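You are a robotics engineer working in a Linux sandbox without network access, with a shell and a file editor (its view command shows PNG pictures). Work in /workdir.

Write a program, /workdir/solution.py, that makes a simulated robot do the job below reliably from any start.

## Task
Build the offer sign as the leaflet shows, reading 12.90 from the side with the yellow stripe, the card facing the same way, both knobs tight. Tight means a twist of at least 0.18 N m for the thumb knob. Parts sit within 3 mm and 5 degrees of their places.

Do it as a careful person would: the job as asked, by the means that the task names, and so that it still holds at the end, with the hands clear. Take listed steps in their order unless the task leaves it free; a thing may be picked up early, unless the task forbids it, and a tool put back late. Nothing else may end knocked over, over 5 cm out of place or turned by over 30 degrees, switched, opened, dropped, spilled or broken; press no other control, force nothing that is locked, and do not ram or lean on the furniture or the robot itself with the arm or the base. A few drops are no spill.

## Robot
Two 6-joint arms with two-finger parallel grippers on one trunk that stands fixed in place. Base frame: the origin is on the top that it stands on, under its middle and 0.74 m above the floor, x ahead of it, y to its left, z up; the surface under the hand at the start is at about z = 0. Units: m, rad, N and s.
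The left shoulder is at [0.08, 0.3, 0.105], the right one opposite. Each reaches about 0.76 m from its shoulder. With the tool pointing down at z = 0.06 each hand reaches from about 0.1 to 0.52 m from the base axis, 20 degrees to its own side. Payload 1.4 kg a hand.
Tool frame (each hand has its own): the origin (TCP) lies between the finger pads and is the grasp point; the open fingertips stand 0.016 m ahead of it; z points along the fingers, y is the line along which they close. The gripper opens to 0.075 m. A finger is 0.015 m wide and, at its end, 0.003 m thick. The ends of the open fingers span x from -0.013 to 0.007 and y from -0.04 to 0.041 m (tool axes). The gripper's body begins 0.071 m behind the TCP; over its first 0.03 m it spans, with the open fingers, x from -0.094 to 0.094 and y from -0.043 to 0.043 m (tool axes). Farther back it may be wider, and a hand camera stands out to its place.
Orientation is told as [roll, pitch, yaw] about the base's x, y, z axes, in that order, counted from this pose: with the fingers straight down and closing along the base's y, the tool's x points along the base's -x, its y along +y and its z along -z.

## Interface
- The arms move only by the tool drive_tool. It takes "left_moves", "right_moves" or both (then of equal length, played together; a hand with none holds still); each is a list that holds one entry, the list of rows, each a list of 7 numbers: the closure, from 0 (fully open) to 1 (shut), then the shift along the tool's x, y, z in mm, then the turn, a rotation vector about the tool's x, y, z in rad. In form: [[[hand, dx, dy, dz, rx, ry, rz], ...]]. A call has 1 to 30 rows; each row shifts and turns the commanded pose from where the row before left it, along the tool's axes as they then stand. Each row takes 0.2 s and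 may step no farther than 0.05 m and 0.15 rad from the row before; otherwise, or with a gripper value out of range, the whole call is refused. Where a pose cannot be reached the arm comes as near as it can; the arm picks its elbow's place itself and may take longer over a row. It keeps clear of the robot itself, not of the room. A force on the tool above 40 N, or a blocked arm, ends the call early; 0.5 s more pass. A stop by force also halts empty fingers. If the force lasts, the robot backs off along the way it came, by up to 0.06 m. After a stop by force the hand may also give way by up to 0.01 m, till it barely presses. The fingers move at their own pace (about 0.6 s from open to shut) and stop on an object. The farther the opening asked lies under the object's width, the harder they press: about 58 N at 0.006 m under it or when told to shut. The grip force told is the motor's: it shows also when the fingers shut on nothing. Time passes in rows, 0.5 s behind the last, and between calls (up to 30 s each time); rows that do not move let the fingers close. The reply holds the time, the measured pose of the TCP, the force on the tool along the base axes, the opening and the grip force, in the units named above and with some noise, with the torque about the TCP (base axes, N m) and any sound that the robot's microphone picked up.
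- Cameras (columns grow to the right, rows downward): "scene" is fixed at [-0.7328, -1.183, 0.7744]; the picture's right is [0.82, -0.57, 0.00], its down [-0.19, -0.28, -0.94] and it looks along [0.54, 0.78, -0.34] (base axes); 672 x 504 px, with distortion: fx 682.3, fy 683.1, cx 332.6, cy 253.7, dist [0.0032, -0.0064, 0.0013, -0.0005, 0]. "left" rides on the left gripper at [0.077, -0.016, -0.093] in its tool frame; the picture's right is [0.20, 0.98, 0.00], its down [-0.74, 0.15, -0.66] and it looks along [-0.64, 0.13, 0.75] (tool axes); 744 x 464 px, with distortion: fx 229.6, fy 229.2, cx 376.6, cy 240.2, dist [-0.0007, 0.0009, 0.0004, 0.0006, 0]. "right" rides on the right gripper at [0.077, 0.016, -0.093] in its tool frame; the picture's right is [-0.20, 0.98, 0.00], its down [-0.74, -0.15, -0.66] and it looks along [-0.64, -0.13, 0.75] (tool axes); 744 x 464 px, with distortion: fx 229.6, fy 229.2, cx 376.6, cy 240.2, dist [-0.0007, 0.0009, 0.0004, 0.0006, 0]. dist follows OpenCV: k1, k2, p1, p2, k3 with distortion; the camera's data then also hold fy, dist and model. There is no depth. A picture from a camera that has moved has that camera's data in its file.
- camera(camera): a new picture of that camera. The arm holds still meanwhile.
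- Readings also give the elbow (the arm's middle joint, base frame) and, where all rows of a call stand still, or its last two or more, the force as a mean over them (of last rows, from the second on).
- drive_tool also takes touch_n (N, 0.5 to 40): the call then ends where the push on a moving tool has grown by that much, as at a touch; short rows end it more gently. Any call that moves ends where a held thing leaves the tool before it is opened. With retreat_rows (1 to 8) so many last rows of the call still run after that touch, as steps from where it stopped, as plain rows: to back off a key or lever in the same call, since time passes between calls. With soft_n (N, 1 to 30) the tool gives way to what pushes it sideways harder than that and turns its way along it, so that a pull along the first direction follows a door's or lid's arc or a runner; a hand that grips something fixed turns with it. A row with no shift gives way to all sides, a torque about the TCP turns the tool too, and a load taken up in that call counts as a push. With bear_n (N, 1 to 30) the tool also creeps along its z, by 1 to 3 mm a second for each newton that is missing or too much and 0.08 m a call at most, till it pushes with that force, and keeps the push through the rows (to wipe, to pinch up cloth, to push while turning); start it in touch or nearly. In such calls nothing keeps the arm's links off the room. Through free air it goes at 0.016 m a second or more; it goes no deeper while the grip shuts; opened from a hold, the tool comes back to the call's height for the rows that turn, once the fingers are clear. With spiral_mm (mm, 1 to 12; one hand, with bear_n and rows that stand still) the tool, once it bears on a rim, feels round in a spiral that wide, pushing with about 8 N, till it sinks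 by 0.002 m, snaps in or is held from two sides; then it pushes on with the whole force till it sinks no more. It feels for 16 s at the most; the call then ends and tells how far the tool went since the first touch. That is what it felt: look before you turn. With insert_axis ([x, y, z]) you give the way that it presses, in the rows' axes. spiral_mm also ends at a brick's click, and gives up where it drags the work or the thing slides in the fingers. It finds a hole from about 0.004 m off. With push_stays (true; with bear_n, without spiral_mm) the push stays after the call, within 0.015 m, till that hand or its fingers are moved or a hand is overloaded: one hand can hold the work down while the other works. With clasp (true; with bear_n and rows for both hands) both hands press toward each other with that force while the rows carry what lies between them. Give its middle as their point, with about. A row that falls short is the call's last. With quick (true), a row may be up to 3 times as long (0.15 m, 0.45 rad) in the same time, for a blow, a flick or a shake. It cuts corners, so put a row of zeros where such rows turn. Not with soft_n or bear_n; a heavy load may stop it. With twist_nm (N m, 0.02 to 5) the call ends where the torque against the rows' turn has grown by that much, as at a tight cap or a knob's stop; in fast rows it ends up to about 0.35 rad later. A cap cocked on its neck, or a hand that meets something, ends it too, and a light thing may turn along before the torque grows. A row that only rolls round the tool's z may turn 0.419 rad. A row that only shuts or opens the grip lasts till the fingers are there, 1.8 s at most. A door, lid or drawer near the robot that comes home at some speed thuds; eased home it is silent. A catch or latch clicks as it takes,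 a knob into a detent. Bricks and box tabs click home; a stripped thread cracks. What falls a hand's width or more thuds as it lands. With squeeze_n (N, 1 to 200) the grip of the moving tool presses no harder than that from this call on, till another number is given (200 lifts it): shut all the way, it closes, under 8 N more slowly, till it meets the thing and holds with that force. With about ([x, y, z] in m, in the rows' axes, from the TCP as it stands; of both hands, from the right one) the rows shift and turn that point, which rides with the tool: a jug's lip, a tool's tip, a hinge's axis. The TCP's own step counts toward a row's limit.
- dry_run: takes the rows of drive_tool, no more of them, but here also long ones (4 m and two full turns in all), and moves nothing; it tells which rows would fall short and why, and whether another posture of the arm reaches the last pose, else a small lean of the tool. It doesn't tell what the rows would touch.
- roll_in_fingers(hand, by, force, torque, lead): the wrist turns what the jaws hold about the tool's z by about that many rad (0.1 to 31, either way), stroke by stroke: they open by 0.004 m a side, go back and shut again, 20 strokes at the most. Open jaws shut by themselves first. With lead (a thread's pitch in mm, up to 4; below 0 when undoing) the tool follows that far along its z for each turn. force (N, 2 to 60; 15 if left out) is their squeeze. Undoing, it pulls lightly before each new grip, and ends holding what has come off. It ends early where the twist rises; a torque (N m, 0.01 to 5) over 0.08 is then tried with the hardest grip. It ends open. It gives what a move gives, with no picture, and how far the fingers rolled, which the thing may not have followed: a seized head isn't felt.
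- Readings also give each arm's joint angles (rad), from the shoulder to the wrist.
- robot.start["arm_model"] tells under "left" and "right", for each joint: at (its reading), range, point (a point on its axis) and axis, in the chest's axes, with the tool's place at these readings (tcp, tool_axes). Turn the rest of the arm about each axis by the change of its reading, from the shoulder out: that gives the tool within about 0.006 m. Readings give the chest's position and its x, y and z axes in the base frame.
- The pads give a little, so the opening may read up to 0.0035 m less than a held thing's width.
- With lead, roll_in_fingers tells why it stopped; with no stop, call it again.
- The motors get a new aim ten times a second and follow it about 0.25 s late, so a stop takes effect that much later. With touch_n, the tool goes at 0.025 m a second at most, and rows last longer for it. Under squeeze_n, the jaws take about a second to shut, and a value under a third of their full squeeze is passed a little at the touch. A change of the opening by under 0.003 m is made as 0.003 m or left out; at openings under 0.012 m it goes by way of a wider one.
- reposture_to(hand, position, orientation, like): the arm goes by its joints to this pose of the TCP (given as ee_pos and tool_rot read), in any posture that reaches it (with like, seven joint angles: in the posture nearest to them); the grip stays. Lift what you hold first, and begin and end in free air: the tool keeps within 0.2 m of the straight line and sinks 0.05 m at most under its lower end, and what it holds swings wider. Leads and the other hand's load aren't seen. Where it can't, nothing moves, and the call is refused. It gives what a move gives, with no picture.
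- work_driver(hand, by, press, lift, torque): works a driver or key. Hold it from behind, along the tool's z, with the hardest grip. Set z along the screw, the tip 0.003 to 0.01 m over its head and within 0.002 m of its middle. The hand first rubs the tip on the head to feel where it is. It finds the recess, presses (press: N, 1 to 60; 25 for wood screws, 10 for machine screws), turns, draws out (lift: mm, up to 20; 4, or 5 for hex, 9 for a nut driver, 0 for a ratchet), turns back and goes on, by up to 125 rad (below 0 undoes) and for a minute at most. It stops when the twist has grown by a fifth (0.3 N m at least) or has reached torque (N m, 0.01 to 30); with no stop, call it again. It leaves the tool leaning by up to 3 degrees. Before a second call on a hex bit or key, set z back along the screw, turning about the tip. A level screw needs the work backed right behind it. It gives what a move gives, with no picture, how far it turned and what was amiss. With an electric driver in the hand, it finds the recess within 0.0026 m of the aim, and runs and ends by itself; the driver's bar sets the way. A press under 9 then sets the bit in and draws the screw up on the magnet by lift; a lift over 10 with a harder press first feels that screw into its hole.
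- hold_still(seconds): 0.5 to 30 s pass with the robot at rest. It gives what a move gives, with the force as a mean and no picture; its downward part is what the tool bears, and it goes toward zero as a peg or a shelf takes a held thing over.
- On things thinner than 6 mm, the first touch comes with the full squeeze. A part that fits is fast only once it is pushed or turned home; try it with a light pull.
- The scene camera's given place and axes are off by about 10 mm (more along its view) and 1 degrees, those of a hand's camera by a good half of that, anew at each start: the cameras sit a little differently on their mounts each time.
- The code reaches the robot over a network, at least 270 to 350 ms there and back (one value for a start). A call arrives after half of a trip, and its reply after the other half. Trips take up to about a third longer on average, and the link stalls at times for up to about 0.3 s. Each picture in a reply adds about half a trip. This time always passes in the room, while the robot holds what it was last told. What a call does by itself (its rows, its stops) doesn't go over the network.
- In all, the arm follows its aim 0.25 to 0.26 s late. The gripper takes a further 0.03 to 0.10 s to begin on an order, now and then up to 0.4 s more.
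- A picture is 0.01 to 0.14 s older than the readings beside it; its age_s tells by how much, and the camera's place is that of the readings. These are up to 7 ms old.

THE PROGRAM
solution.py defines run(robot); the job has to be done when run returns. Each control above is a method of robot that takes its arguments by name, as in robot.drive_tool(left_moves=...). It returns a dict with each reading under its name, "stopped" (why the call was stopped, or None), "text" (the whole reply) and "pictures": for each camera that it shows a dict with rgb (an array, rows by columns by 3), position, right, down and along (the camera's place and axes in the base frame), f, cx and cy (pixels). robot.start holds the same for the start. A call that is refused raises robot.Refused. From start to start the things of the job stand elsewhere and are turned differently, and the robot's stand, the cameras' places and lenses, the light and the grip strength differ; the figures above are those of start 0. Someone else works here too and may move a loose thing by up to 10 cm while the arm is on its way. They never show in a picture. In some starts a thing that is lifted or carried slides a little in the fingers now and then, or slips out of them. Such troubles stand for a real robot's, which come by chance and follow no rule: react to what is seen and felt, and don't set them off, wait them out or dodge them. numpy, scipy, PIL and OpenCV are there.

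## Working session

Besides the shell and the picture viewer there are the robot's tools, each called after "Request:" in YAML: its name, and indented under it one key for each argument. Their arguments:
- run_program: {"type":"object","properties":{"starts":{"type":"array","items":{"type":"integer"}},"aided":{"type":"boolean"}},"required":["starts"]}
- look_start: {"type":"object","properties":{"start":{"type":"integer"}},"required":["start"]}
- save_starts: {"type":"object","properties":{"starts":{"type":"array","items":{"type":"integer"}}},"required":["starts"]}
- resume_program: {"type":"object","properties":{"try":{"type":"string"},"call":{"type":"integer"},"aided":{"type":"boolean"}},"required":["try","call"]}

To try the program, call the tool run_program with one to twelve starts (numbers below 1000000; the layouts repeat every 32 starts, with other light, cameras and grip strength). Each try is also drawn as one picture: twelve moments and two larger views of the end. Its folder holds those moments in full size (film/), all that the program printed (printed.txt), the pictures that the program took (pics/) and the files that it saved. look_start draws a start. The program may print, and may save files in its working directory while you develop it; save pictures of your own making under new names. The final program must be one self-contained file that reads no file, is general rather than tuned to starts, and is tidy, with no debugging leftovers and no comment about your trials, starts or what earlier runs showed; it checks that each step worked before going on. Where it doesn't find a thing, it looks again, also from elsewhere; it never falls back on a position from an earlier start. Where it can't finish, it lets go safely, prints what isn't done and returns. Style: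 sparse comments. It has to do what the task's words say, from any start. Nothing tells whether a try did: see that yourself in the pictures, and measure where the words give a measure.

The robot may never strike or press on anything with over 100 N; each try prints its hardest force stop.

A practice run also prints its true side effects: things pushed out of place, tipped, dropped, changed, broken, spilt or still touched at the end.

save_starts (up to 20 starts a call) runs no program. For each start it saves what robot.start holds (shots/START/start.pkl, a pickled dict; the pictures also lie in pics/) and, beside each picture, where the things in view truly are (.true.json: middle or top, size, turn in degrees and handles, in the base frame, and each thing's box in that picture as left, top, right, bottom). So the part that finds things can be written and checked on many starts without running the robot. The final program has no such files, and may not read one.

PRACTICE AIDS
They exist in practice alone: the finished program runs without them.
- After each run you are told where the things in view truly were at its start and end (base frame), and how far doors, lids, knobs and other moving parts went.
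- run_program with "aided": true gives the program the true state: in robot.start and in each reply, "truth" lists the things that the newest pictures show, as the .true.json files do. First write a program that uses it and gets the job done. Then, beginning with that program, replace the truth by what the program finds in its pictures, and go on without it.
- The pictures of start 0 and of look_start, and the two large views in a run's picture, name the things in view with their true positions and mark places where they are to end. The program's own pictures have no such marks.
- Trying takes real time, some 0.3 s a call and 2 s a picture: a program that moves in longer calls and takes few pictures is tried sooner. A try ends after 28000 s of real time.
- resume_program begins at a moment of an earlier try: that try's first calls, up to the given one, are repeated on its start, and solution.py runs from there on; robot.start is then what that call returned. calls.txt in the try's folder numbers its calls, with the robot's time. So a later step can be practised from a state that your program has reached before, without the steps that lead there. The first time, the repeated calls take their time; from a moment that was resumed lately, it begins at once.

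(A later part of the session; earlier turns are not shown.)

```bash
cd /workdir && cat src/f_track.py src/g_sight.py
```

```text
# ---------------------------------------------------------------- matching shapes to pictures

def block(x, y, z):
    low, high = np.array([x, y, z], float).T
    return frame((low + high) / 2), (high - low) / 2


FIXTURES = [block((-0.052, 0.052), (-0.052, 0.052), (0, 0.1)), block((-0.25, 0.03), (-0.03, 0.03), (0.1, 0.8))]
for y in (0.3, -0.3):
    FIXTURES += [block((0.02, 0.1), (y - 0.04, y + 0.04), (0, 0.15)),
                 block((0.02, 0.097), (y - 0.102, y + 0.102), (0, 0.002))]


def behind(eye, points, boxes, pad):
    """Which points are hidden from the eye by boxes."""
    if not boxes:
        return np.zeros(len(points), bool)
    back, half = inv(np.array([T for T, _ in boxes])), np.array([h for _, h in boxes])[:, None] + pad
    start = apply(back, eye)[:, None]
    rays = apply(back, points) - start + 1e-12
    cuts = np.sort([(half - start) / rays, (-half - start) / rays], 0)
    return (np.maximum(cuts[0].max(-1), 0) < np.minimum(cuts[1].min(-1), 1)).any(0)


def behind_balls(eye, points, balls):
    rays = points - eye
    along = np.clip((balls[:, :3] - eye) @ rays.T / norm(rays) ** 2, 0, 1)
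    return (norm(along[..., None] * rays - (balls[:, None, :3] - eye)) < balls[:, 3:] + 0.003).any(0)


def in_sight(picture, points, boxes):
    camera = picture.pose()
    shown = picture.lookup(picture.free, picture.pixels(apply(inv(camera), points))) > 0
    shown[shown] = ~(behind(pos(camera), points[shown], boxes, 0.001)
                     | behind_balls(pos(camera), points[shown], picture.balls))
    return shown


def colour_match(picture, shape, poses, open_view):
    """For each pose: how well the shape's colour fills its outline and ends there, and how much of it shows."""
    M = inv(picture.pose()) @ poses
    eye = pos(inv(M))

    def facing(spots, first):
        return eye @ spots[:, first:first + 3].T - (spots[:, :3] * spots[:, first:first + 3]).sum(1)

    def sample(spots, weights, colour):
        u = picture.pixels(apply(M, spots[:, :3]))
        shown = weights * picture.lookup(open_view, u)
        share = shown.sum(1) / (weights.sum(1) + 1e-9)
        return picture.lookup(picture.colours[colour], u), shown / (shown.sum(1, keepdims=True) + 1e-9), share

    skin, halo = shape.skin, shape.halo
    inner, inner_weights, shown = sample(skin, np.maximum(facing(skin, 3), 0) * skin[:, 6], shape.colour)
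    outer, outer_weights, around = sample(halo, (facing(halo, 3) * facing(halo, 6) < 0) * halo[:, 9], shape.colour)
    high, low = (inner * inner_weights).sum(1, keepdims=True), (outer * outer_weights).sum(1, keepdims=True)
    level, step = (high + low) / 2, np.maximum(high - low, 0.1) / 3
    fits = ((ramp(inner, level - step, level + step) * inner_weights).sum(1)
            - (ramp(outer, level - step, level + step) * outer_weights).sum(1)) * ramp(high - low, 0, 0.7)[:, 0]
    if shape.badge:
        colour, spots = shape.badge
        values, weights, share = sample(spots, np.ones_like(facing(spots, 3)), colour)
        share *= ramp(facing(spots, 3)[:, 0] / norm(eye), 0.1, 0.3) / 2
        fits += share * ((values * weights).sum(1) - fits)
    return fits, np.minimum(shown, 1.5 * around)


def climb(score, poses, step, rounds=(1, 0.6, 0.35, 0.2), keep=10):
    """Random search: the best poses are scattered again and again, by less each time."""
    for shrink in rounds:
        best = poses[np.argsort(-score(poses))[:keep]]
        noise = shrink * RNG.normal(size=(24, len(best), 6)) @ step.T
        poses = np.concatenate([best, nudged(best, noise).reshape(-1, 4, 4)])
    scores = score(poses)
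    return poses[scores.argmax()], scores.max()


def root(cov):
    values, vectors = np.linalg.eigh(cov)
    return vectors * np.sqrt(np.maximum(values, 1e-14))


class Outline:
    """Points along those edges of a shape that a picture should show."""

    def __init__(self, picture, shape, T, boxes):
        self.picture, self.camera = picture, picture.pose()
        edges, eye = shape.edges, apply(inv(T), pos(self.camera))
        a, b = edges[:, :3], edges[:, 3:6]
        view = unit(eye - (a + b) / 2)
        facing = np.array([(view * edges[:, 6:9]).sum(1), (view * edges[:, 9:12]).sum(1)])
        visible = np.where(edges[:, 12] > 0, facing.prod(0) < 0, facing.max(0) > 0.12)
        if shape.colour == DARK:
            visible &= np.maximum(apply(T, a)[:, 2], apply(T, b)[:, 2]) > 0.002
        span = norm(np.cross(view, b - a)) / norm(eye - (a + b) / 2) * picture.focal[0]
        counts = visible * np.clip(np.round(span / 4 + 0.2), 0, 30).astype(int)
        self.edge = np.repeat(np.arange(len(edges)), counts)
        t = (np.arange(counts.sum()) - np.repeat(counts.cumsum() - counts, counts) + 0.5) / counts[self.edge]
        self.points, self.along = a[self.edge] + t[:, None] * (b - a)[self.edge], unit(b - a)[self.edge]
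        total = len(t)
        own = [(T @ frame(box[:3]), box[3:]) for box in shape.boxes]
        places = apply(T, self.points)
        kept = in_sight(picture, places, boxes) & ~behind(pos(self.camera), places, own, -0.0004)
        self.points, self.along, self.edge = self.points[kept], self.along[kept], self.edge[kept]
        self.shown = kept.sum() / max(total, 1)

    def project(self, T):
        """Pixels, their normals, and how far a nudge of T moves them along these."""
        M = inv(self.camera) @ T
        seen = apply(M, self.points)
        u = self.picture.pixels(seen)
        normals = unit(self.picture.pixels(seen + 1e-4 * self.along @ axes(M).T) - u) @ [[0, 1], [-1, 0]]
        scaled = normals * self.picture.focal / seen[:, 2:]
        pull = np.c_[scaled, -(scaled * seen[:, :2]).sum(1) / seen[:, 2]] @ axes(self.camera).T
        return u, normals, np.c_[pull, np.cross(self.points @ axes(T).T, pull)]

    def contrast(self, u, normals, reach):
        """The strength of edges across each point, at offsets of half a pixel."""
        offsets = np.arange(-2 * reach - 2, 2 * reach + 3) / 2
        beside = np.vstack([u + side * normals @ [[0, -1], [1, 0]] for side in (-1, 0, 1)])
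        where = beside[:, None] + offsets[:, None] * np.tile(normals, (3, 1))[:, None]
        lines = self.picture.sample(where).reshape(3, len(u), -1, 3).mean(0)
        return offsets[2:-2], norm(lines[:, 4:] - lines[:, :-4]) / np.sqrt(lines[:, 2:-2].mean(2) + 15)

    def nearest_edges(self, u, normals, reach):
        offsets, strength = self.contrast(u, normals, reach)
        left, middle, right = strength[:, :-2], strength[:, 1:-1], strength[:, 2:]
        merit = ((middle >= left) & (middle > right) & (middle > 0.9)) * np.minimum(middle, 5)
        rows, k = np.arange(len(u)), (merit * np.exp(-(offsets[1:-1] / reach) ** 2)).argmax(1)
        a, b, c = left[rows, k], middle[rows, k], right[rows, k]
        shift = np.clip(0.25 * (a - c) / np.minimum(a - 2 * b + c, -1e-6), -0.25, 0.25)
        return offsets[k + 1] + shift, np.minimum(merit[rows, k] / 3, 1)

    def search(self, T, cov):
        """The pose within cov whose edges lie best on the picture's."""
        u, normals, J = self.project(T)
        moves = J @ root(cov)
        spread = norm(moves).max()
        if spread < 0.8:
            return T
        reach = int(min(3 * spread + 2, 24))
        strength = np.minimum(self.contrast(u, normals, reach)[1] / 4, 1) ** 0.7
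        best, rows = np.zeros((1, 6)), np.arange(len(u))
        for shrink in (1, 0.5, 0.25, 0.12):
            table = cv2.GaussianBlur(strength, (0, 0), 1 + 0.5 * spread * shrink, sigmaY=0.01)
            trials = best[RNG.integers(len(best), size=700)] + shrink * RNG.normal(size=(700, 6))
            trials[:len(best)] = best
            columns = np.clip(2 * (trials @ moves.T + reach) + 0.5, 0, 4 * reach).astype(int)
            best = trials[np.argsort(0.002 * norm(trials) ** 2 - table[rows, columns].mean(1))[:12]]
        return nudged(T, root(cov) @ best[0])

    def refine(self, T, prior, cov):
        """Fit the edges from T on. Gives the pose, what the edges tell about prior, and their support."""
        crowd = np.bincount(self.edge)[self.edge]
        precision = np.linalg.inv(cov + 1e-12 * np.eye(6))
        for reach in (3, 2, 2):
            u, normals, J = self.project(T)
            offsets, strength = self.nearest_edges(u, normals, reach)
            start, step = between(prior, T), np.zeros(6)
            for _ in range(4):
                misses = offsets - J @ step
                weights = strength / (1 + (misses / (0.3 * reach)) ** 2) ** 2 / (0.3 ** 2 + crowd * 0.15 ** 2)
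                information, pull = J.T * weights @ J, J.T @ (weights * (offsets + J @ start))
                step = np.linalg.solve(information + precision, pull) - start
            T = nudged(T, step)
        blur = np.linalg.inv(np.eye(6) + information * np.square([1.2e-4] * 3 + [1.2e-3] * 3))
        return T, blur @ information, blur @ pull, ((strength > 0) & (abs(misses) < 0.8)).mean()
# ---------------------------------------------------------------- finding things

UPRIGHT = np.eye(3)[None]


class Sight(Belief):
    """Finds things in pictures and feeds what it measures to the filter."""

    def boxes(self, skip=()):
        return FIXTURES + [box for thing in self.known() if thing not in skip for box in thing.boxes()]

    def open_view(self, picture, skip=()):
        """1 where neither the robot nor a known thing is in the picture."""
        view, back = picture.free.copy(), inv(picture.pose())
        for T, half in self.boxes(skip):
            corners = apply(back @ T, grid([-1, 1], [-1, 1], [-1, 1]) * (half + 0.001))
            if corners[:, 2].min() > 0.02:
                cv2.fillConvexPoly(view, cv2.convexHull(picture.pixels(corners).round().astype(np.int32)), 0)
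        for centre, radius in zip(apply(back, picture.balls[:, :3]), picture.balls[:, 3]):
            if centre[2] > 0.06:
                size = radius * picture.focal[0] * norm(centre) / centre[2] ** 2
                cv2.circle(view, picture.pixels(centre).round().astype(int).tolist(), int(size) + 1, 0, -1)
        return view

    def track(self, picture, thing, start=None, need=0.55):
        """Measure a thing where it is expected. Gives the share of its edges found, None if it is hidden."""
        J, prior = self.seen_from(picture, thing), thing.pose()
        cov = J @ self.cov @ J.T
        T, boxes = prior if start is None else start, self.boxes([thing])
        outline = Outline(picture, thing.shape, T, boxes)
        if len(outline.points) < 10 or outline.shown < 0.2:
            return None
        moves = outline.project(T)[2]
        near = cov
        if norm(moves @ root(cov)).max() > 5 and thing.shape.colour != METAL:
            view, precision = self.open_view(picture, [thing]), np.linalg.inv(cov + 1e-12 * np.eye(6))

            def score(poses):
                fits, shown = colour_match(picture, thing.shape, poses, view)
                steps = between(prior, poses)
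                return fits * ramp(shown, 0, 0.4) - 0.004 * (steps @ precision * steps).sum(1)

            scatter = RNG.normal(size=(600, 6)) * RNG.uniform(0, 1.3, (600, 1)) @ root(cov).T
            T = climb(score, nudged(T, scatter), root(cov), (0.4, 0.25, 0.15, 0.1, 0.06))[0]
            near = np.linalg.inv(precision + moves.T @ moves / len(moves) / 2.0 ** 2)
            outline = Outline(picture, thing.shape, T, boxes)
            if len(outline.points) < 10:
                return None
        T, information, pull, support = outline.refine(outline.search(T, near), prior, cov)
        surprise = pull @ np.linalg.pinv(information + information @ cov @ information, 1e-9) @ pull
        if surprise > 40:
            return 0.0
        if support >= need:
            self.correct(J, information, pull)
        return support

    def take_in(self, picture, things=None):
        self.wander(picture.arm, picture.q)
        return {thing: self.track(picture, thing) for thing in things or self.known()}

    def learn_lens(self, picture):
        """Find where the camera sits from a picture of the open fingers against a blurred room."""
        fingers = self.add("fingers", open_fingers(picture.arm.side))
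        self.put(fingers, np.eye(4), np.zeros(6), picture.arm)
        picture.free = np.ones_like(picture.free)
        for _ in range(12):
            found = self.track(picture, fingers, need=0.8)
            if found and found >= 0.8:
                break
        self.things.remove(fingers)
        return found

    def from_above(self, shape, pictures, views, height, centre, radius, cell):
        """The shape's colour on a level plane, as all pictures show it together."""
        steps = np.arange(-radius, radius, cell)
        points = np.stack(np.broadcast_arrays(centre[0] + steps[:, None], centre[1] + steps, height), -1)
        total, weights = np.zeros((2, len(steps), len(steps)), np.float32)
        for picture, view in zip(pictures, views):
            seen = apply(inv(picture.pose()), points)
            u = picture.pixels(seen)
            weight = picture.lookup(view, u) / norm(seen) ** 3
            total += weight * picture.lookup(picture.colours[shape.colour], u)
            weights += weight
        return points, total / (weights + 0.5), (weights > 0).astype(np.float32)

    def polish(self, shape, poses, pictures, views):
        """The pose near the given ones that the pictures' colours bear out best, and its score."""
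        merit = [colour_match(picture, shape, poses, view)[1].mean()
                 / norm(pos(picture.pose()) - pos(poses).mean(0)) for picture, view in zip(pictures, views)]
        chosen = np.argsort(merit)[::-1][:5]

        def score(poses):
            fits, shown = np.moveaxis([colour_match(pictures[k], shape, poses, views[k]) for k in chosen], 1, 0)
            return (fits * shown).sum(0) / (shown.sum(0) + 0.15)

        step = np.diag([0.005, 0.005, 0, 0, 0, min(0.008 / shape.size.max(), 0.2)])
        return climb(score, poses, step, (1.5, 1, 0.5, 0.3), keep=6)

    def hunt(self, shape, pictures, allowed, centre, radius, turns=UPRIGHT, tries=6):
        """Poses on the table at which the pictures show a shape, with their scores."""
        views, cell, seeds = [self.open_view(picture) for picture in pictures], 0.004, []
        for rest in shape.resting(turns):
            size = abs(axes(rest)) @ shape.size
            points, plan, covered = self.from_above(shape, pictures, views, 0.7 * size[2], centre, radius, cell)
            yaws = np.arange(0, np.pi, 0.09 if size.max() > 0.1 else 0.4)
            responses = np.array([footprint_response(plan, covered, size, yaw, cell) for yaw in yaws])
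            best = responses.max(0) * allowed(points)
            peaks = np.argwhere((best > 0.1) & (best == cv2.dilate(best, np.ones((9, 9), np.uint8))))
            seeds += [(best[i, j], frame(points[i, j] * [1, 1, 0], rot(2, yaws[responses[:, i, j].argmax()])) @ rest)
                      for i, j in peaks]
        spins = rot(2, np.arange(0, 2 * np.pi, np.pi if shape.size.max() > 0.1 else np.pi / 8))
        return [self.polish(shape, frame(pos(seed), spins @ axes(seed)), pictures, views)
                for _, seed in sorted(seeds, key=lambda seed: -seed[0])[:tries]]

    def nearest_views(self, T, pictures, count):
        """The pictures that show a place from nearest."""
        def merit(picture):
            return in_sight(picture, apply(T, 0.01 * np.eye(3)), FIXTURES).mean() / norm(pos(picture.pose()) - pos(T))
        return sorted(pictures, key=merit, reverse=True)[:count]

    def support(self, thing, T, pictures):
        """The share of a thing's edges that the pictures would show if it stood at T."""
        self.put(thing, T)
        shares = [self.track(picture, thing, need=np.inf) for picture in self.nearest_views(T, pictures, 4)]
        thing.T = None
        return np.mean([share for share in shares if share is not None] or 0)

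    def settle_on(self, thing, T, pictures, spread=ON_TABLE):
        self.put(thing, T, spread)
        for picture in self.nearest_views(T, pictures, 6):
            self.take_in(picture, [thing])

    def find_base(self, picture):
        """The base by its yellow stripe, in one picture of a camera whose place is only roughly known."""
        count, labels = cv2.connectedComponents(((picture.colours[YELLOW] > 0.5) * picture.free).astype(np.uint8))
        best = None, 0
        for label in range(1, count):
            spots = picture.on_plane(np.argwhere(labels == label)[:, ::-1], 0.012)[:, :2]
            if len(spots) < 80 or not np.isfinite(spots).all() or spots[:, 0].mean() > 0.47:
                continue
            middle = spots.mean(0)
            spread, directions = np.linalg.eigh(np.cov(spots.T))
            width, length = np.sqrt(12 * spread)
            if 0.09 < length < 0.15 and 0.01 < width < 0.026:
                yaws = np.arctan2(*directions[::-1, 1]) + np.array([0, np.pi])
                poses = frame(np.r_[middle, 0], rot(2, yaws)) @ frame((0, 0.0343, 0.018))
                hit = climb(lambda T: np.prod(colour_match(picture, BASE, T, picture.free), 0), poses,
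                            np.diag([0.005, 0.005, 0.008, 0.03, 0.03, 0.04]), (1, 1, 0.6, 0.35, 0.2))
                if hit[1] > best[1] and abs(wrap(yaw_of(hit[0]) + QUARTER)) < 1.4:
                    best = hit
        return best


def footprint_response(plan, covered, size, yaw, cell):
    """How much a rectangle at each place of a plan stands out from the strip around it."""
    half = int(norm(size[:2]) / 2 / cell) + 5
    steps = np.arange(-half, half + 1) * cell
    local = abs(np.stack(np.broadcast_arrays(steps[:, None], steps), -1) @ rot(2, yaw)[:2, :2])
    outside = (local - size[:2] / 2).max(-1)
    means = []
    for region in (outside < 0, (outside > 0.004) & (outside < 0.014)):
        kernel = (region / region.sum()).astype(np.float32)
        share = cv2.filter2D(covered, -1, kernel)
        means.append(cv2.filter2D(plan, -1, kernel) / np.maximum(share, 0.05))
    return (means[0] - means[1]) * ramp(share, 0.2, 0.6)
```

```bash
cd /workdir && cat src/h_plan.py src/i_drive.py
```

```text
# ---------------------------------------------------------------- keeping clear

# The walls and the neighbouring kit, and what is assumed until the table has been looked over,
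# all in the frame of the sign's base.
SURROUNDINGS = [block((-2, 2), (0.48, 1.5), (-0.1, 1)), block((-2, -0.87), (-1, 1), (-0.1, 1)),
                block((0.585, 1.6), (-0.08, 0.5), (-0.1, 0.08)), block((0.75, 1.6), (0.2, 0.5), (-0.1, 0.27))]
UNSEEN = [block((-0.8, 0.8), (-0.12, 0.5), (-0.1, 0.165)), block((-0.3, 0.8), (0.26, 0.5), (-0.1, 0.26))]
LEVERS = np.array([0.4, 0.4, 0.35, 0.22, 0.2, 0.13])
ROOMY = 0.035
PARK = np.array([1.0, -0.45, 1.4, 1.3, 0, 0])


def mirrored(arm, q):
    """A posture of the left arm, as this arm takes it."""
    return q * [arm.side, 1, 1, 1, arm.side, arm.side]


def gaps_to_boxes(centres, radii, boxes):
    """How far each ball stays from all boxes, up to ROOMY."""
    points, radii = centres.reshape(-1, 3), np.broadcast_to(radii, centres.shape[:-1]).ravel()
    order, gaps = np.argsort(points[:, 2] - radii), np.full(len(points), ROOMY)
    points, radii = points[order], radii[order]
    lowest, reach = points[:, 2] - radii - ROOMY, radii.max() + ROOMY
    low, high = points.min(0) - reach, points.max(0) + reach
    for T, half in boxes:
        extent = abs(axes(T)) @ half
        if (pos(T) + extent > low).all() and (pos(T) - extent < high).all():
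            n = np.searchsorted(lowest, T[2, 3] + extent[2])
            outside = abs((points[:n] - pos(T)) @ axes(T)) - half
            depth = np.minimum(np.maximum(np.maximum(outside[:, 0], outside[:, 1]), outside[:, 2]), 0)
            gaps[:n] = np.minimum(gaps[:n], norm(np.maximum(outside, 0)) + depth - radii[:n])
    return gaps[np.argsort(order)].reshape(centres.shape[:-1])


def gaps_to_balls(centres, radii, others, other_radii):
    square = ((centres ** 2).sum(-1)[..., None] + (others ** 2).sum(-1)[..., None, :]
              - 2 * centres @ others.swapaxes(-1, -2))
    return (np.sqrt(np.maximum(square, 0)) - other_radii).min(-1) - radii


def posture_pool(arm, count):
    q = RNG.uniform([-2, -0.9, 0.5, -1.2, -1.3, -1.95], [2, 1.6, 2.7, 1.47, 1.3, 1.95], (10 * count, 6))
    tool = shifted(chain(q)[2], arm.home)
    useful = (tool[:, 2, 3] > 0.06) & (tool[:, 2, 3] < 0.42) & (tool[:, 2, 2] < -0.2) & (tool[:, 0, 3] > 0)
    return q[useful][:count]


class Planner(Sight):
    """Works out postures and paths that keep the arms clear of everything known."""

    def __init__(self):
        super().__init__()
        self.base = self.add("base", BASE)
        self.surveyed = False
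        self.pools = {arm: posture_pool(arm, 25000) for arm in self.arms}
        self.windows = {}

    def other(self, arm):
        return self.arms[arm is self.arms[0]]

    def obstacles(self, skip=()):
        if self.base.T is None:
            return FIXTURES
        room = SURROUNDINGS if self.surveyed else SURROUNDINGS + UNSEEN
        return self.boxes(skip) + [(self.base.T @ T, half) for T, half in room]

    def clearance(self, arm, q, gap, boxes, load=None, working=False):
        """The narrowest gap for each posture; load is a carried thing's points in the tool's frame.

        At work the other arm is taken to be parked, and the fingers' gaps count for more than they are.
        """
        if not len(q):
            return np.zeros(0)
        centres, radii = arm.balls(q, gap)
        fingers = 2 * len(FINGER)
        radii = radii + np.r_[np.zeros(fingers + len(PALM)), np.full(LIMB_BALLS, 0.006)]
        upper, upper_radii = centres[:, -LIMB_BALLS:][:, :4], radii[-LIMB_BALLS:][:4]
        hand = np.arange(len(radii) - LIMB_BALLS)
        if load is not None:
            centres = np.concatenate([apply(arm.tool(q), load), centres], 1)
            radii, hand = np.r_[np.zeros(len(load)), radii], np.arange(len(hand) + len(load))
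        rest = np.r_[hand, len(hand) + np.arange(2, LIMB_BALLS)]
        around, below = gaps_to_boxes(centres[:, rest], radii[rest], boxes), centres[:, rest, 2] - radii[rest]
        if working:
            around[:, :fingers] *= 2.2
            below[:, :fingers] *= 6
        gaps = np.minimum(np.minimum(around, below).min(1),
                          gaps_to_balls(centres[:, hand[::3]], radii[hand[::3]], upper, upper_radii).min(1))
        other = self.other(arm)
        balls, sizes = other.balls(mirrored(other, PARK) if working else other.q, other.gap)
        near = ((centres > balls.min(0) - 0.14) & (centres < balls.max(0) + 0.14)).all(-1).any(1)
        if near.any():
            kept = np.r_[0:fingers:4, fingers:len(sizes)]
            balls, sizes = balls[kept], sizes[kept]
            if other.held and not working:
                carried = apply(other.tool(), self.load_of(other))[::2]
                balls, sizes = np.vstack([balls, carried]), np.r_[sizes, np.zeros(len(carried))]
            gaps[near] = np.minimum(gaps[near], gaps_to_balls(centres[near], radii, balls, sizes).min(1) - 0.015)
        return gaps

    def load_of(self, arm):
        return apply(arm.held.T, arm.held.shape.rim) if arm.held else None

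    def route(self, arm, goal):
        """Corners of a joint path from the arm's posture to goal."""
        boxes, load, start = self.obstacles([arm.held]), self.load_of(arm), arm.goal
        levers = LEVERS + (0 if load is None else norm(load).max() / 2)

        def clear(q):
            return self.clearance(arm, q, max(arm.gap, FULL_GAP * (1 - arm.closure)), boxes, load)

        ends = clear(np.array([start, goal]))

        def free(a, b, margin):
            q = np.linspace(a, b, int(norm((b - a) * levers) / 0.012) + 3)[1:-1]
            need = np.minimum(ends[0] + 0.15 * norm((q - start) * levers), ends[1] + 0.15 * norm((q - goal) * levers))
            return (clear(q) >= np.minimum(need - 0.002, margin)).all()

        for margin in (0.028, 0.02, 0.013):
            if free(start, goal, margin):
                return [goal]
            lifts = grid([0], [0], [0.03, 0.06, 0.1, 0.15])
            nodes = [arm.solve(shifted(T, lifts - back * T[:3, 2] * lifts[:, 2:]))
                     for T in arm.tool(np.array([start, goal])) for back in (0, 1)]
            blend = np.clip(RNG.uniform(-0.3, 1.3, (500, 1)), 0, 1)
            scatter = RNG.normal(size=(500, 6)) * RNG.uniform(0.03, 0.5, (500, 1))
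            nodes = np.vstack(nodes + [start + blend * (goal - start) + scatter])
            nodes = nodes[within_limits(nodes)]
            nodes = np.vstack([start, goal, nodes[clear(nodes) > margin + 0.002][:130]])
            lengths = norm((nodes[:, None] - nodes) * levers) + 0.05
            queue, reached = [(0, 0, 0, 0)], {}
            for _ in range(600):
                while queue and queue[0][2] in reached:
                    heapq.heappop(queue)
                if not queue:
                    break
                _, cost, node, parent = heapq.heappop(queue)
                if node == 0 or free(nodes[parent], nodes[node], margin):
                    reached[node] = reached[parent] + [nodes[node]] if node else []
                    if node == 1:
                        return reached[1]
                    for k, total in enumerate(cost + lengths[node]):
                        heapq.heappush(queue, (total + 1.3 * lengths[k, 1] * (k != 1), total, k, node))
        raise Trouble(f"no free way for the {arm.name} arm")

    def viewpoints(self, arm, points, merit, skip=(), count=3):
        """Postures from which the arm's camera sees points well, as (worth, posture), the best first.

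        merit turns what shows (postures by points) and the rays from the points to the camera into a worth.
        """
        pool, picture = self.pools[arm], self.windows[arm]
        cameras = arm.tool(pool) @ arm.lens()
        shown = picture.lookup(picture.window, picture.pixels(apply(inv(cameras), points)))
        rays = pos(cameras)[:, None] - points
        effort = 0.06 * norm((pool - arm.goal) * LEVERS)
        best = np.argsort(effort - merit(shown, rays, pool))[:1500]
        best = best[self.clearance(arm, pool[best], FULL_GAP, self.obstacles([arm.held]), self.load_of(arm)) > 0.03]
        best, boxes, other = best[:80], self.boxes([*skip, arm.held]), self.other(arm)
        own, sizes = arm.balls(pool[best], FULL_GAP)
        for k, centres in zip(best, own):
            balls = np.vstack([np.c_[centres, sizes][-LIMB_BALLS:], np.column_stack(other.balls(other.q, other.gap))])
            eye = pos(cameras[k])
            shown[k] *= ~(behind(eye, points, boxes, 0.001) | behind_balls(eye, points, balls))
        worth = merit(shown[best], rays[best], pool[best]) - effort[best]
        return [(worth[k], pool[best[k]]) for k in np.argsort(-worth)[:count]]
# ---------------------------------------------------------------- driving

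class Driver:
    """Sends joint paths as rows, leading each joint by the lag that its friction causes."""

    def __init__(self, robot, arms):
        self.robot, self.arms = robot, arms
        self.take(robot.start)
        self.tool_from_camera = {arm: inv(camera_told(robot.start["pictures"][arm.name]))
                                 @ pose_told(robot.start, arm.name) for arm in arms}

    def take(self, reply):
        for arm in self.arms:
            arm.read(reply)
        return reply

    def picture(self, arm):
        shot = self.robot.camera(camera=arm.name)["pictures"][arm.name]
        arm.read_pose(camera_told(shot) @ self.tool_from_camera[arm])
        return Picture(arm, self.arms, shot)

    def anchor(self, arm, q):
        """Rows only add to the commanded pose; this sets it outright."""
        T = shifted(chain(q)[2], arm.home)
        like = np.insert(q * [-arm.side, 1, 1, 1, arm.side, arm.side] + [0, 0, 0, 0, np.pi / 2, 0], 2, 0)
        angles = Rotation.from_matrix(axes(T) @ DOWN).as_euler("xyz")
        try:
            self.take(self.robot.reposture_to(hand=arm.name, position=pos(T).tolist(),
                                              orientation=angles.tolist(), like=like.tolist()))
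        except self.robot.Refused:
            q = arm.q
        arm.aim, arm.goal, arm.lean = q.copy(), arm.q.copy(), np.zeros(6)

    def send(self, arm, aims, rest=2, **options):
        rows = []
        for aim in np.clip([*aims] + [aims[-1]] * rest, LOW + 0.004, HIGH - 0.004):
            for count in itertools.count(1):
                poses = chain(np.linspace(arm.aim, aim, count + 1))[2]
                steps = inv(poses[:-1]) @ poses[1:]
                turns = log_rot(axes(steps))
                if norm(pos(steps)).max() < 0.049 and norm(turns).max() < 0.148:
                    break
            rows += np.c_[np.full(count, arm.closure), pos(steps) / MM, turns].round(9).tolist()
            arm.aim = aim
        for part in np.array_split(rows, -(-len(rows) // 30)):
            reply = self.take(self.robot.drive_tool(**{arm.name + "_moves": [part.tolist()]}, **options))
            if reply["stopped"]:
                self.anchor(arm, arm.q)
                raise Trouble(f"the {arm.name} arm stopped: {reply['stopped']}")

    def follow(self, arm, goals, push=None, rest=2):
        """Take the joints through goals. With push, a lead for their aims, the hand is meant to touch."""
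        aims, start = [], arm.q
        busy = abs(np.array(goals) - start).max(0) > 0.0015
        for goal in goals:
            step = goal - arm.goal
            arm.lean = busy * np.where(abs(step) > 1e-4, np.sign(step), arm.lean)
            arm.way = np.clip(arm.way + busy * step / 0.002, -1, 1)
            aims.append(goal + arm.bias + arm.lean * arm.lag)
            arm.goal = goal
        self.send(arm, np.array(aims) + (0 if push is None else push), rest)
        if push is None:
            miss = np.clip(arm.goal - arm.q, -0.012, 0.012) * abs(arm.lean) * (abs(arm.q - start) > 0.002)
            arm.bias = np.clip(arm.bias + 0.4 * miss, -0.02, 0.02)
            arm.lag = np.clip(arm.lag + 0.25 * miss * arm.lean, 0.5 * FRICTION_LAG, 1.8 * FRICTION_LAG)
        arm.goal = arm.q.copy()

    def travel(self, arm, corners):
        goals, last = [], arm.goal
        for corner in corners:
            poses = chain(np.linspace(last, corner, 9))[2]
            steps = between(poses[:-1], poses[1:])
            count = 3 + int(8 * max(norm(steps[:, :3]).max() / 0.04, norm(steps[:, 3:]).max() / 0.13))
            pace = np.minimum(np.minimum(np.arange(count), np.arange(count)[::-1]) * 0.45 + 0.25, 1)
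            goals += list(last + (corner - last) * (pace.cumsum() / pace.sum())[:, None])
            last = corner
        self.follow(arm, goals)

    def rise(self, arm):
        """Straight up from wherever the hand is, pitching it only as far as the wrist needs."""
        T = chain(arm.q)[2]
        pitches = exp_rot(np.arange(0, 1.2, 0.03)[:, None] * -chain(arm.q)[1][1])
        goals = []
        for lift in np.arange(0.02, max(0.245 - T[2, 3], 0.03), 0.02):
            q = joint_angles(frame(pos(T) + lift * EZ, pitches @ axes(T)))
            goals += list(q[within_limits(q)][:1])
        self.anchor(arm, goals[0] if goals else arm.q)
        if goals:
            self.follow(arm, goals)

    def reach(self, arm, poses):
        """Joint goals that take the tool through poses."""
        way = np.clip(arm.way + (arm.solve(poses[-1], arm.way) - arm.q) / 0.002, -1, 1)
        goals = arm.solve(np.array(poses), way)
        if not within_limits(goals, -0.01).all():
            raise Trouble(f"out of the {arm.name} arm's reach")
        return goals

    def line(self, arm, T, pace=0.004, push=None):
        """Straight to T, at so many metres a row."""
        start = arm.tool()
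        step = between(start, T)
        count = int(max(norm(step[:3]), norm(step[3:]) / 8) / pace) + 2
        self.follow(arm, self.reach(arm, nudged(start, step * np.linspace(0, 1, count + 1)[1:, None])), push)

    def lead(self, arm, force, point):
        """How far the aims must lead for the hand to push with force at a point."""
        return arm.jacobian(arm.q).T @ np.r_[force, np.cross(point, force)] / STIFFNESS

    def settle(self, arm, T, points, tolerance, tries=6):
        """Jog sticking joints with short pulses till points of the tool lie as they would at T."""
        extra = np.full(6, 0.005)
        for _ in range(tries):
            if norm(apply(arm.tool(), points) - apply(T, points)).max() < tolerance:
                return True
            goal, start = self.reach(arm, [T])[0], arm.q
            way = np.sign(goal - start) * (abs(goal - start) > [0.001, 0.001, 0.001, 0.0015, 0.0015, 0.002])
            self.send(arm, [goal + arm.bias + way * (arm.lag + extra), goal + arm.bias], rest=1)
            share = (arm.q - start) * way / np.maximum(abs(goal - start), 1e-4)
            extra += abs(way) * np.select([share < 0.3, share > 1.6], [0.003, -0.003], 0)
            arm.way = np.clip(arm.way + (arm.q - start) / 0.002, -1, 1)
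            arm.goal, arm.lean = arm.q.copy(), np.zeros(6)
        return False

    def grip(self, arm, gap, squeeze=200):
        arm.closure, arm.lean = float(np.clip(1 - gap / FULL_GAP, 0, 1)), np.zeros(6)
        self.send(arm, [arm.q + arm.bias], rest=4 if gap else 8, squeeze_n=squeeze)
        arm.goal = arm.q.copy()
```

```bash
cd /workdir && cat src/j_survey.py src/k_grasp.py
```

```text
# ---------------------------------------------------------------- looking the table over

# Postures of the left arm, high and close to its shoulder, for use before anything is known.
FIRST_LOOKS = np.array([[0.35, -0.55, 1.5, 1.43, 0.2, -1.8], [-0.1, -0.5, 1.5, 1.43, 0.5, -1.85],
                        [-0.6, -0.3, 1.25, 1.44, -0.12, 1.6], [0, -0.4, 1.45, 1.43, -0.5, 1.6],
                        [0.45, -0.55, 1.5, 1.43, -0.5, 1.6], [1.2, -0.5, 1.63, 1.3, -0.59, 1.58]])
BENCH = block((-0.62, 0.53), (-0.27, 0.47), (-1, 1))
IN_HOLDER = {CARD: [(0, 0.024, 0.031)], POST: [(-0.03, -0.02, 0.079), (0.03, -0.02, 0.079)]}


class Surveyor(Planner):
    """Moves the cameras about to find the parts and to calibrate the arms on them."""

    def __init__(self, robot):
        super().__init__()
        self.drive, self.pictures = Driver(robot, self.arms), []
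        self.holder, self.leaflet = self.add("holder", HOLDER), self.add("leaflet", LEAFLET)
        self.card, self.posts = self.add("card", CARD), [self.add("post", POST) for _ in range(2)]
        self.rails = [self.add("tile rail", TILE_RAIL), self.add("card rail", CARD_RAIL), self.add("top rail", TOP_RAIL)]
        self.tiles = [self.add("tile", TILES["2"]) for _ in TILES]
        self.knobs = [self.add("knob", KNOB) for _ in range(2)]

    def go(self, arm, q):
        self.drive.travel(arm, self.route(arm, q))

    def park(self, arm):
        self.go(arm, mirrored(arm, PARK))

    def snap(self, arm):
        self.pictures = self.pictures[-35:] + [self.drive.picture(arm)]
        return self.pictures[-1]

    def look(self, arm, things=None):
        return self.take_in(self.snap(arm), things)

    def on_bench(self, points):
        T, half = BENCH
        return (abs(apply(inv(self.base.T @ T), points.reshape(-1, 3))) < half).all(1).reshape(points.shape[:-1])

    def first_looks(self):
        for arm in self.arms:
            self.drive.rise(arm)
            self.park(arm)
        for arm in self.arms:
            for q in mirrored(arm, FIRST_LOOKS):
                self.go(arm, q)
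                self.snap(arm)
            blurred = copy.copy(self.pictures[-1])
            blurred.rgb = np.median([picture.rgb for picture in self.pictures[-len(FIRST_LOOKS):]], 0)
            self.learn_lens(blurred)
            self.windows[arm] = self.pictures[-1]
            self.park(arm)

    def place_base(self):
        T, score, picture = max(((*self.find_base(picture), picture) for picture in self.pictures),
                                key=lambda hit: hit[1])
        if score < 0.6:
            raise Trouble("the base is not to be seen")
        self.put(self.base, frame(pos(T) * [1, 1, 0] + 0.018 * EZ, rot(2, yaw_of(T))), [0.03, 0.03, 0, 0, 0, 0.1])
        self.wander(picture.arm, picture.q)
        self.track(picture, self.base, start=T, need=0.4)

    def calibrate(self, arm):
        """Look at the base from several sides."""
        points = apply(self.base.T, grid([-0.13, -0.06, 0, 0.06, 0.13], [-0.048, 0.048], [0]))
        used, found = [], 0

        def merit(shown, rays, q):
            middle = rays.mean(1)
            fresh = np.prod([ramp(norm(q - other), 0.3, 1.8) for other in used], 0)
            return shown.mean(1) ** 2 * ramp(norm(middle), 0.8, 0.25) * ramp(unit(middle)[:, 2], 0.2, 0.6) * fresh

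        while found < 3 and len(used) < 6:
            used.append(self.viewpoints(arm, points, merit, [self.base], 1)[0][1])
            self.go(arm, used[-1])
            found += (self.look(arm, [self.base])[self.base] or 0) > 0.55
        self.park(arm)

    def cover(self, centre, radius, times):
        """Take pictures till every spot of the bench within radius has shown well, so many times."""
        steps = np.arange(-radius, radius, min(radius / 4, 0.055))
        points = np.c_[centre[:2] + grid(steps, steps), np.full(len(steps) ** 2, 0.015)]
        points = points[self.on_bench(points) & (norm(points[:, :2] - centre[:2]) < radius)
                        & (np.minimum(*(norm(points - arm.home) for arm in self.arms)) < 0.8)]
        wanted = np.full(len(points), float(times))

        def quality(shown, rays):
            return shown * ramp(norm(rays), 0.7, 0.35) * ramp(unit(rays)[..., 2], 0.25, 0.55)

        def merit(shown, rays, q):
            fresh = np.prod([ramp(norm(q - other), 0.1, 0.8) for other in used], 0)
            return 3 * fresh * np.minimum(quality(shown, rays), wanted).mean(1)

        taken = []
        for arm in sorted(self.arms, key=lambda arm: norm(arm.home - centre)):
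            used = []
            while len(used) < 9 and wanted.mean() > 0.03:
                worth, q = self.viewpoints(arm, points, merit, count=1)[0]
                if worth < 0.1:
                    break
                used.append(q)
                self.go(arm, q)
                self.look(arm)
                taken.append(self.pictures[-1])
                shown = in_sight(taken[-1], points, self.boxes())
                wanted = np.maximum(wanted - quality(shown, pos(taken[-1].pose()) - points), 0)
            self.park(arm)
        return taken

    def assign(self, things, shapes, pictures, centre, radius, turns=UPRIGHT):
        """Give the things that are not placed yet the best of the hits for these shapes."""
        missing, hits = [thing for thing in things if thing.T is None], []
        for shape in shapes if missing else ():
            missing[0].shape = shape
            for T, score in self.hunt(shape, pictures, self.on_bench, centre, radius, turns, len(missing) + 4):
                if score > 0.45 and gaps_to_boxes(apply(T, shape.rim), 0, self.boxes()).min() > -0.002:
                    hits.append((score * self.support(missing[0], T, pictures), T, shape))
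        placed = []
        for score, T, shape in sorted(hits, key=lambda hit: -hit[0]):
            print("hit", things[0].name, np.round(pos(T), 3), round(score, 2))
            if score > 0.45 and missing and all(norm(pos(T) - pos(other.T)) > 0.025 for other in placed):
                placed.append(missing.pop(0))
                placed[-1].shape = shape
                self.settle_on(placed[-1], T, pictures)

    def place_leaflet(self, pictures):
        spots = grid(np.arange(-0.3, 0.5, 0.03), np.arange(0.2, 0.4, 0.03), [-0.018])
        poses = self.base.T @ frame(spots) @ LEAFLET.resting(LEAFLET_LEAN)
        T, score = self.polish(LEAFLET, poses, pictures, [self.open_view(picture) for picture in pictures])
        print("leaflet", score)
        if score > 0.25:
            self.settle_on(self.leaflet, T, pictures, [0.01, 0.01, 0.002, 0.01, 0.01, 0.05])

    def fill_holder(self, things, pictures):
        """Place the card and the posts in the holder; the card tells which way round that stands."""
        views = [self.open_view(picture) for picture in pictures]
        if self.card in things:
            ways = [self.holder.T @ frame(R=rot(2, turn)) for turn in (0, np.pi)]
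            hits = [self.polish(CARD, way @ frame(IN_HOLDER[CARD][0], rot(2, np.array([0, np.pi]))), pictures, views)
                    for way in ways]
            scores = [score * self.support(self.card, T, pictures) for T, score in hits]
            best = np.argmax(scores)
            print("card", scores)
            self.holder.T = ways[best]
            turn = 0 if hits[best][0][:3, 0] @ ways[best][:3, 0] > 0 else np.pi
            self.settle_on(self.card, ways[best] @ frame(IN_HOLDER[CARD][0], rot(2, turn)), pictures, STANDING)
        for post, place in zip(self.posts, IN_HOLDER[POST]):
            if post in things:
                self.settle_on(post, self.holder.T @ frame(place), pictures, STANDING)

    def survey(self):
        self.first_looks()
        self.place_base()
        for arm in self.arms:
            self.calibrate(arm)
        centre = pos(self.base.T @ BENCH[0])
        for _ in range(3):
            self.cover(centre, 0.7, 2)
            pictures = self.pictures[2 * len(FIRST_LOOKS):]
            if self.leaflet.T is None:
                self.place_leaflet(pictures)
            self.assign([self.holder], [HOLDER], pictures, centre, 0.65)
            if self.holder.T is not None and self.card.T is None:
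                self.fill_holder([self.card, *self.posts], pictures)
            for rail in self.rails:
                self.assign([rail], [rail.shape], pictures, centre, 0.65)
            self.assign(self.tiles, [TILES[mark] for mark in ".19"], pictures, centre, 0.65)
            self.assign(self.knobs, [KNOB], pictures, centre, 0.65)
            if len(self.known()) == len(self.things):
                break
        self.surveyed = True
# ---------------------------------------------------------------- choosing a grasp

TIP = np.array([0, 0, 0.016])
PAD = grid(np.linspace(-0.006, 0.006, 4), [0], np.linspace(0, 0.015, 5))
OPENING, TIGHTEST = 0.012, 0.005


class Grasps:
    """Poses of the tool in a part's frame, with the width between the fingers and a cost for each."""

    def __init__(self, shape):
        found = []
        for face, (across, centre, half, tips) in enumerate(self.faces(shape)):
            spins = across @ rot(1, np.radians(np.arange(0, 360, 7.5))) @ DOWN
            turns = np.concatenate([spins, spins @ rot(2, np.pi)])
            for tip in centre + tips @ across.T:
                tools = frame(tip - turned(turns, TIP), turns)
                share = (abs((apply(tools, PAD) - centre) @ across) <= half).all(-1).mean(1)
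                found += [(tools[k], 2 * half[1], 0.8 * (1 - share[k]) + 2.5 * norm(tip), 100 * face + k)
                          for k in np.flatnonzero(share > 0.4)]
        poses, widths, costs, kinds = map(np.array, zip(*found))
        boxes = [(frame(box[:3]), box[3:]) for box in shape.boxes]
        palm = np.vstack([PALM, PALM * [1, -1, 1, 1]])
        fits = gaps_to_boxes(apply(poses, palm[:, :3]), palm[:, 3], boxes).min(1) > 0.008
        self.poses, self.widths, self.costs, self.kinds = poses[fits], widths[fits], costs[fits], kinds[fits]

    def various(self, costs, count):
        """The cheapest grasps that differ in their direction."""
        order = np.argsort(costs)[:np.isfinite(costs).sum()]
        return order[np.sort(np.unique(self.kinds[order], return_index=True)[1])][:count]

    @staticmethod
    def faces(shape):
        """Pairs of faces to pinch: their axes (y across), centre, half size and places for the fingertips."""
        centre, half = shape.boxes[0, :3], shape.boxes[0, 3:]
        if shape is KNOB:
            for across in rot(2, np.arange(12) * np.pi / 12):
                yield across, np.zeros(3), shape.size / 2, grid([0], [0], [-0.003, -0.006])
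        elif shape is POST:
            for across in rot(2, np.array([0, QUARTER])):
                yield across, centre, half, grid([-0.004, 0, 0.004], [0], np.arange(-0.025, 0.062, 0.017))
        elif shape is CARD:
            yield np.eye(3), centre, half, grid(np.arange(-4, 5) * 0.017, [0], [0.017, 0.004, -0.01])
        elif shape.size[0] > 0.1:
            yield np.eye(3), centre, half, grid(np.linspace(-0.11, 0.11, 21), [0], np.array([3.2, 5, 7]) * MM - half[2])
        else:
            heights = [-0.012, -0.002, 0.007, 0.013]
            yield np.eye(3), centre, half, grid(spaced(2 * half[0], 0.009, 1), [0], heights)
            yield rot(2, QUARTER), centre, half[[1, 0, 2]], grid([-0.003, 0, 0.003], [0], heights)


@cache
def grasps_of(shape):
    return Grasps(shape)


Plan = namedtuple("Plan", "cost arm grasp width goal")


class Grasper(Surveyor):
    """Finds grasps that serve both where a part is and where it has to go."""

    def hold_costs(self, arm, thing, T, lifts, among):
        """What it costs to hold a thing with each of the grasps, at T and lifted from there; inf if it can't be."""
        grasps, boxes = grasps_of(thing.shape), self.obstacles([thing])
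        tools = T @ grasps.poses[among]
        gaps = np.broadcast_to(grasps.widths[among] + OPENING, tools.shape[:-2]).ravel()
        costs, flat = np.zeros(gaps.shape), tools.reshape(-1, 4, 4)
        costs[flat[:, 2, 2] > 0.05] = np.inf
        for checked in (False, True):
            for lift in lifts:
                left = np.flatnonzero(costs < np.inf)
                q = arm.solve(shifted(flat[left], lift * EZ))
                if checked:
                    room = self.clearance(arm, q, gaps[left], boxes, working=True)
                    slack = np.minimum(np.minimum(q - LOW, HIGH - q).min(1), (q[:, 2] - ELBOW_BEND - 0.15) / 2)
                    cost = 1.5 * ramp(room, 0.02, TIGHTEST) ** 2 + ramp(slack, 0.25, 0.04) ** 2 + 0.6 * ramp(
                        norm(pos(flat[left])[:, :2] - arm.home[:2]), 0.3, 0.7)
                    costs[left] = np.where(room > TIGHTEST, np.maximum(costs[left], cost), np.inf)
                else:
                    costs[left[~within_limits(q)]] = np.inf
        return costs.reshape(tools.shape[:-2])

    def way_out(self, arm, thing, T, grasp, gap):
        """A tool pose clear of a thing at T, with a free straight way between it and the grasp."""
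        tool, boxes = T @ grasp, self.obstacles([thing]) + thing.boxes(T)
        along, back = tool[:3, 0], -tool[:3, 2]
        best = None, 0.007
        for way in (unit(EZ + back), back, EZ, unit(back + along), unit(back - along), along, -along):
            poses = shifted(tool, np.arange(1, 9)[:, None] * 0.01 * way)
            q = arm.solve(poses)
            count = np.cumprod(within_limits(q)).sum()
            count = np.cumprod(self.clearance(arm, q[:count], gap, boxes, working=True) > TIGHTEST).sum()
            for pose, room in zip(poses, self.clearance(arm, q[:count], gap, boxes)):
                if room > best[1] + 0.001:
                    best = pose, room
                if room > 0.018:
                    return pose
        return best[0]

    def best_plan(self, thing, options):
        """The cheapest of (cost, arm, grasp's index, goal) whose approach and retreat are free too."""
        grasps = grasps_of(thing.shape)
        for cost, arm, k, goal in sorted(options, key=lambda option: option[0])[:60]:
            grasp, gap = grasps.poses[k], grasps.widths[k] + OPENING
            if cost < np.inf and all(self.way_out(arm, thing, T, grasp, gap) is not None for T in (thing.T, goal)):
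                return Plan(cost, arm, grasp, grasps.widths[k], goal)
        return None

    def free_spots(self, thing, turns):
        """Poses in which a thing can be set down on the table, clear of all else."""
        places = np.c_[grid(np.arange(0.08, 0.62, 0.035), np.arange(-0.7, 0.7, 0.035)), np.zeros(16 * 40)]
        places = places[self.on_bench(places) & (np.minimum(*(norm(places - arm.home) for arm in self.arms)) < 0.5)]
        rests = thing.shape.resting(turns)[RNG.integers(len(turns), size=2500)]
        poses = frame(places[RNG.integers(len(places), size=2500)], rot(2, RNG.uniform(0, 2 * np.pi, 2500))) @ rests
        room = gaps_to_boxes(apply(poses, thing.shape.rim), 0, self.obstacles([thing])).min(1)
        return poses[room > 0.022][:500]

    def plan(self, thing, seats):
        """A plan that takes a thing to one of seats, or else one that sets it down to be grasped anew."""
        grasps, every, lifts = grasps_of(thing.shape), slice(None), [0, LIFT]
        fetch = {arm: grasps.costs + self.hold_costs(arm, thing, [thing.T], lifts, every) for arm in self.arms}
        bring = {arm: np.array([seat.cost + self.seat_costs(arm, thing, seat) for seat in seats]) for arm in self.arms}
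        totals = {arm: fetch[arm] + bring[arm].min(0) for arm in self.arms}
        direct = self.best_plan(thing, [(totals[arm][k], arm, k, seats[bring[arm][:, k].argmin()])
                                        for arm in self.arms for k in np.argsort(totals[arm])[:60]])
        floor = min((grasps.costs + costs).min() for costs in bring.values())
        if thing.shape in IN_HOLDER and thing.T[2, 2] > 0.9 or direct and direct.cost < floor + 1.3:
            return direct
        spots = self.free_spots(thing, UPRIGHT)
        onward = np.full(len(spots), np.inf)
        for arm in self.arms:
            costs = grasps.costs + bring[arm].min(0)
            among = grasps.various(costs, 10)
            ways = costs[among] + self.hold_costs(arm, thing, spots[:, None], lifts, among)
            onward = np.minimum(onward, ways.min(1, initial=np.inf))
        handy = np.argsort(onward)[:min(60, np.isfinite(onward).sum())]
        options = self.set_down_options(thing, fetch, spots[handy], 2 * onward[handy])
        if direct:
            return self.best_plan(thing, [o for o in options if o[0] + 0.5 < 2 * direct.cost]) or direct
        plan = self.best_plan(thing, options)
        if plan is None and len(handy):
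            spots, goal = self.free_spots(thing, RESTS if thing.T[2, 2] < 0.9 else UPRIGHT)[:200], spots[handy[0]]
            plan = self.best_plan(thing, self.set_down_options(
                thing, fetch, spots, 6 * norm(pos(spots) - pos(goal)) + 3 * (1 - spots[:, 2, 2])))
        return plan

    def seat_costs(self, arm, thing, seat):
        return self.hold_costs(arm, thing, seat.path(), [0], slice(None))

    def set_down_options(self, thing, fetch, spots, costs):
        options = []
        for arm in self.arms:
            among = grasps_of(thing.shape).various(fetch[arm], 50)
            totals = costs[:, None] + fetch[arm][among] + self.hold_costs(arm, thing, spots[:, None], [0, LIFT], among)
            options += [(totals[i, k], arm, among[k], spots[i]) for i, k in np.argwhere(totals < np.inf)]
        return options
```

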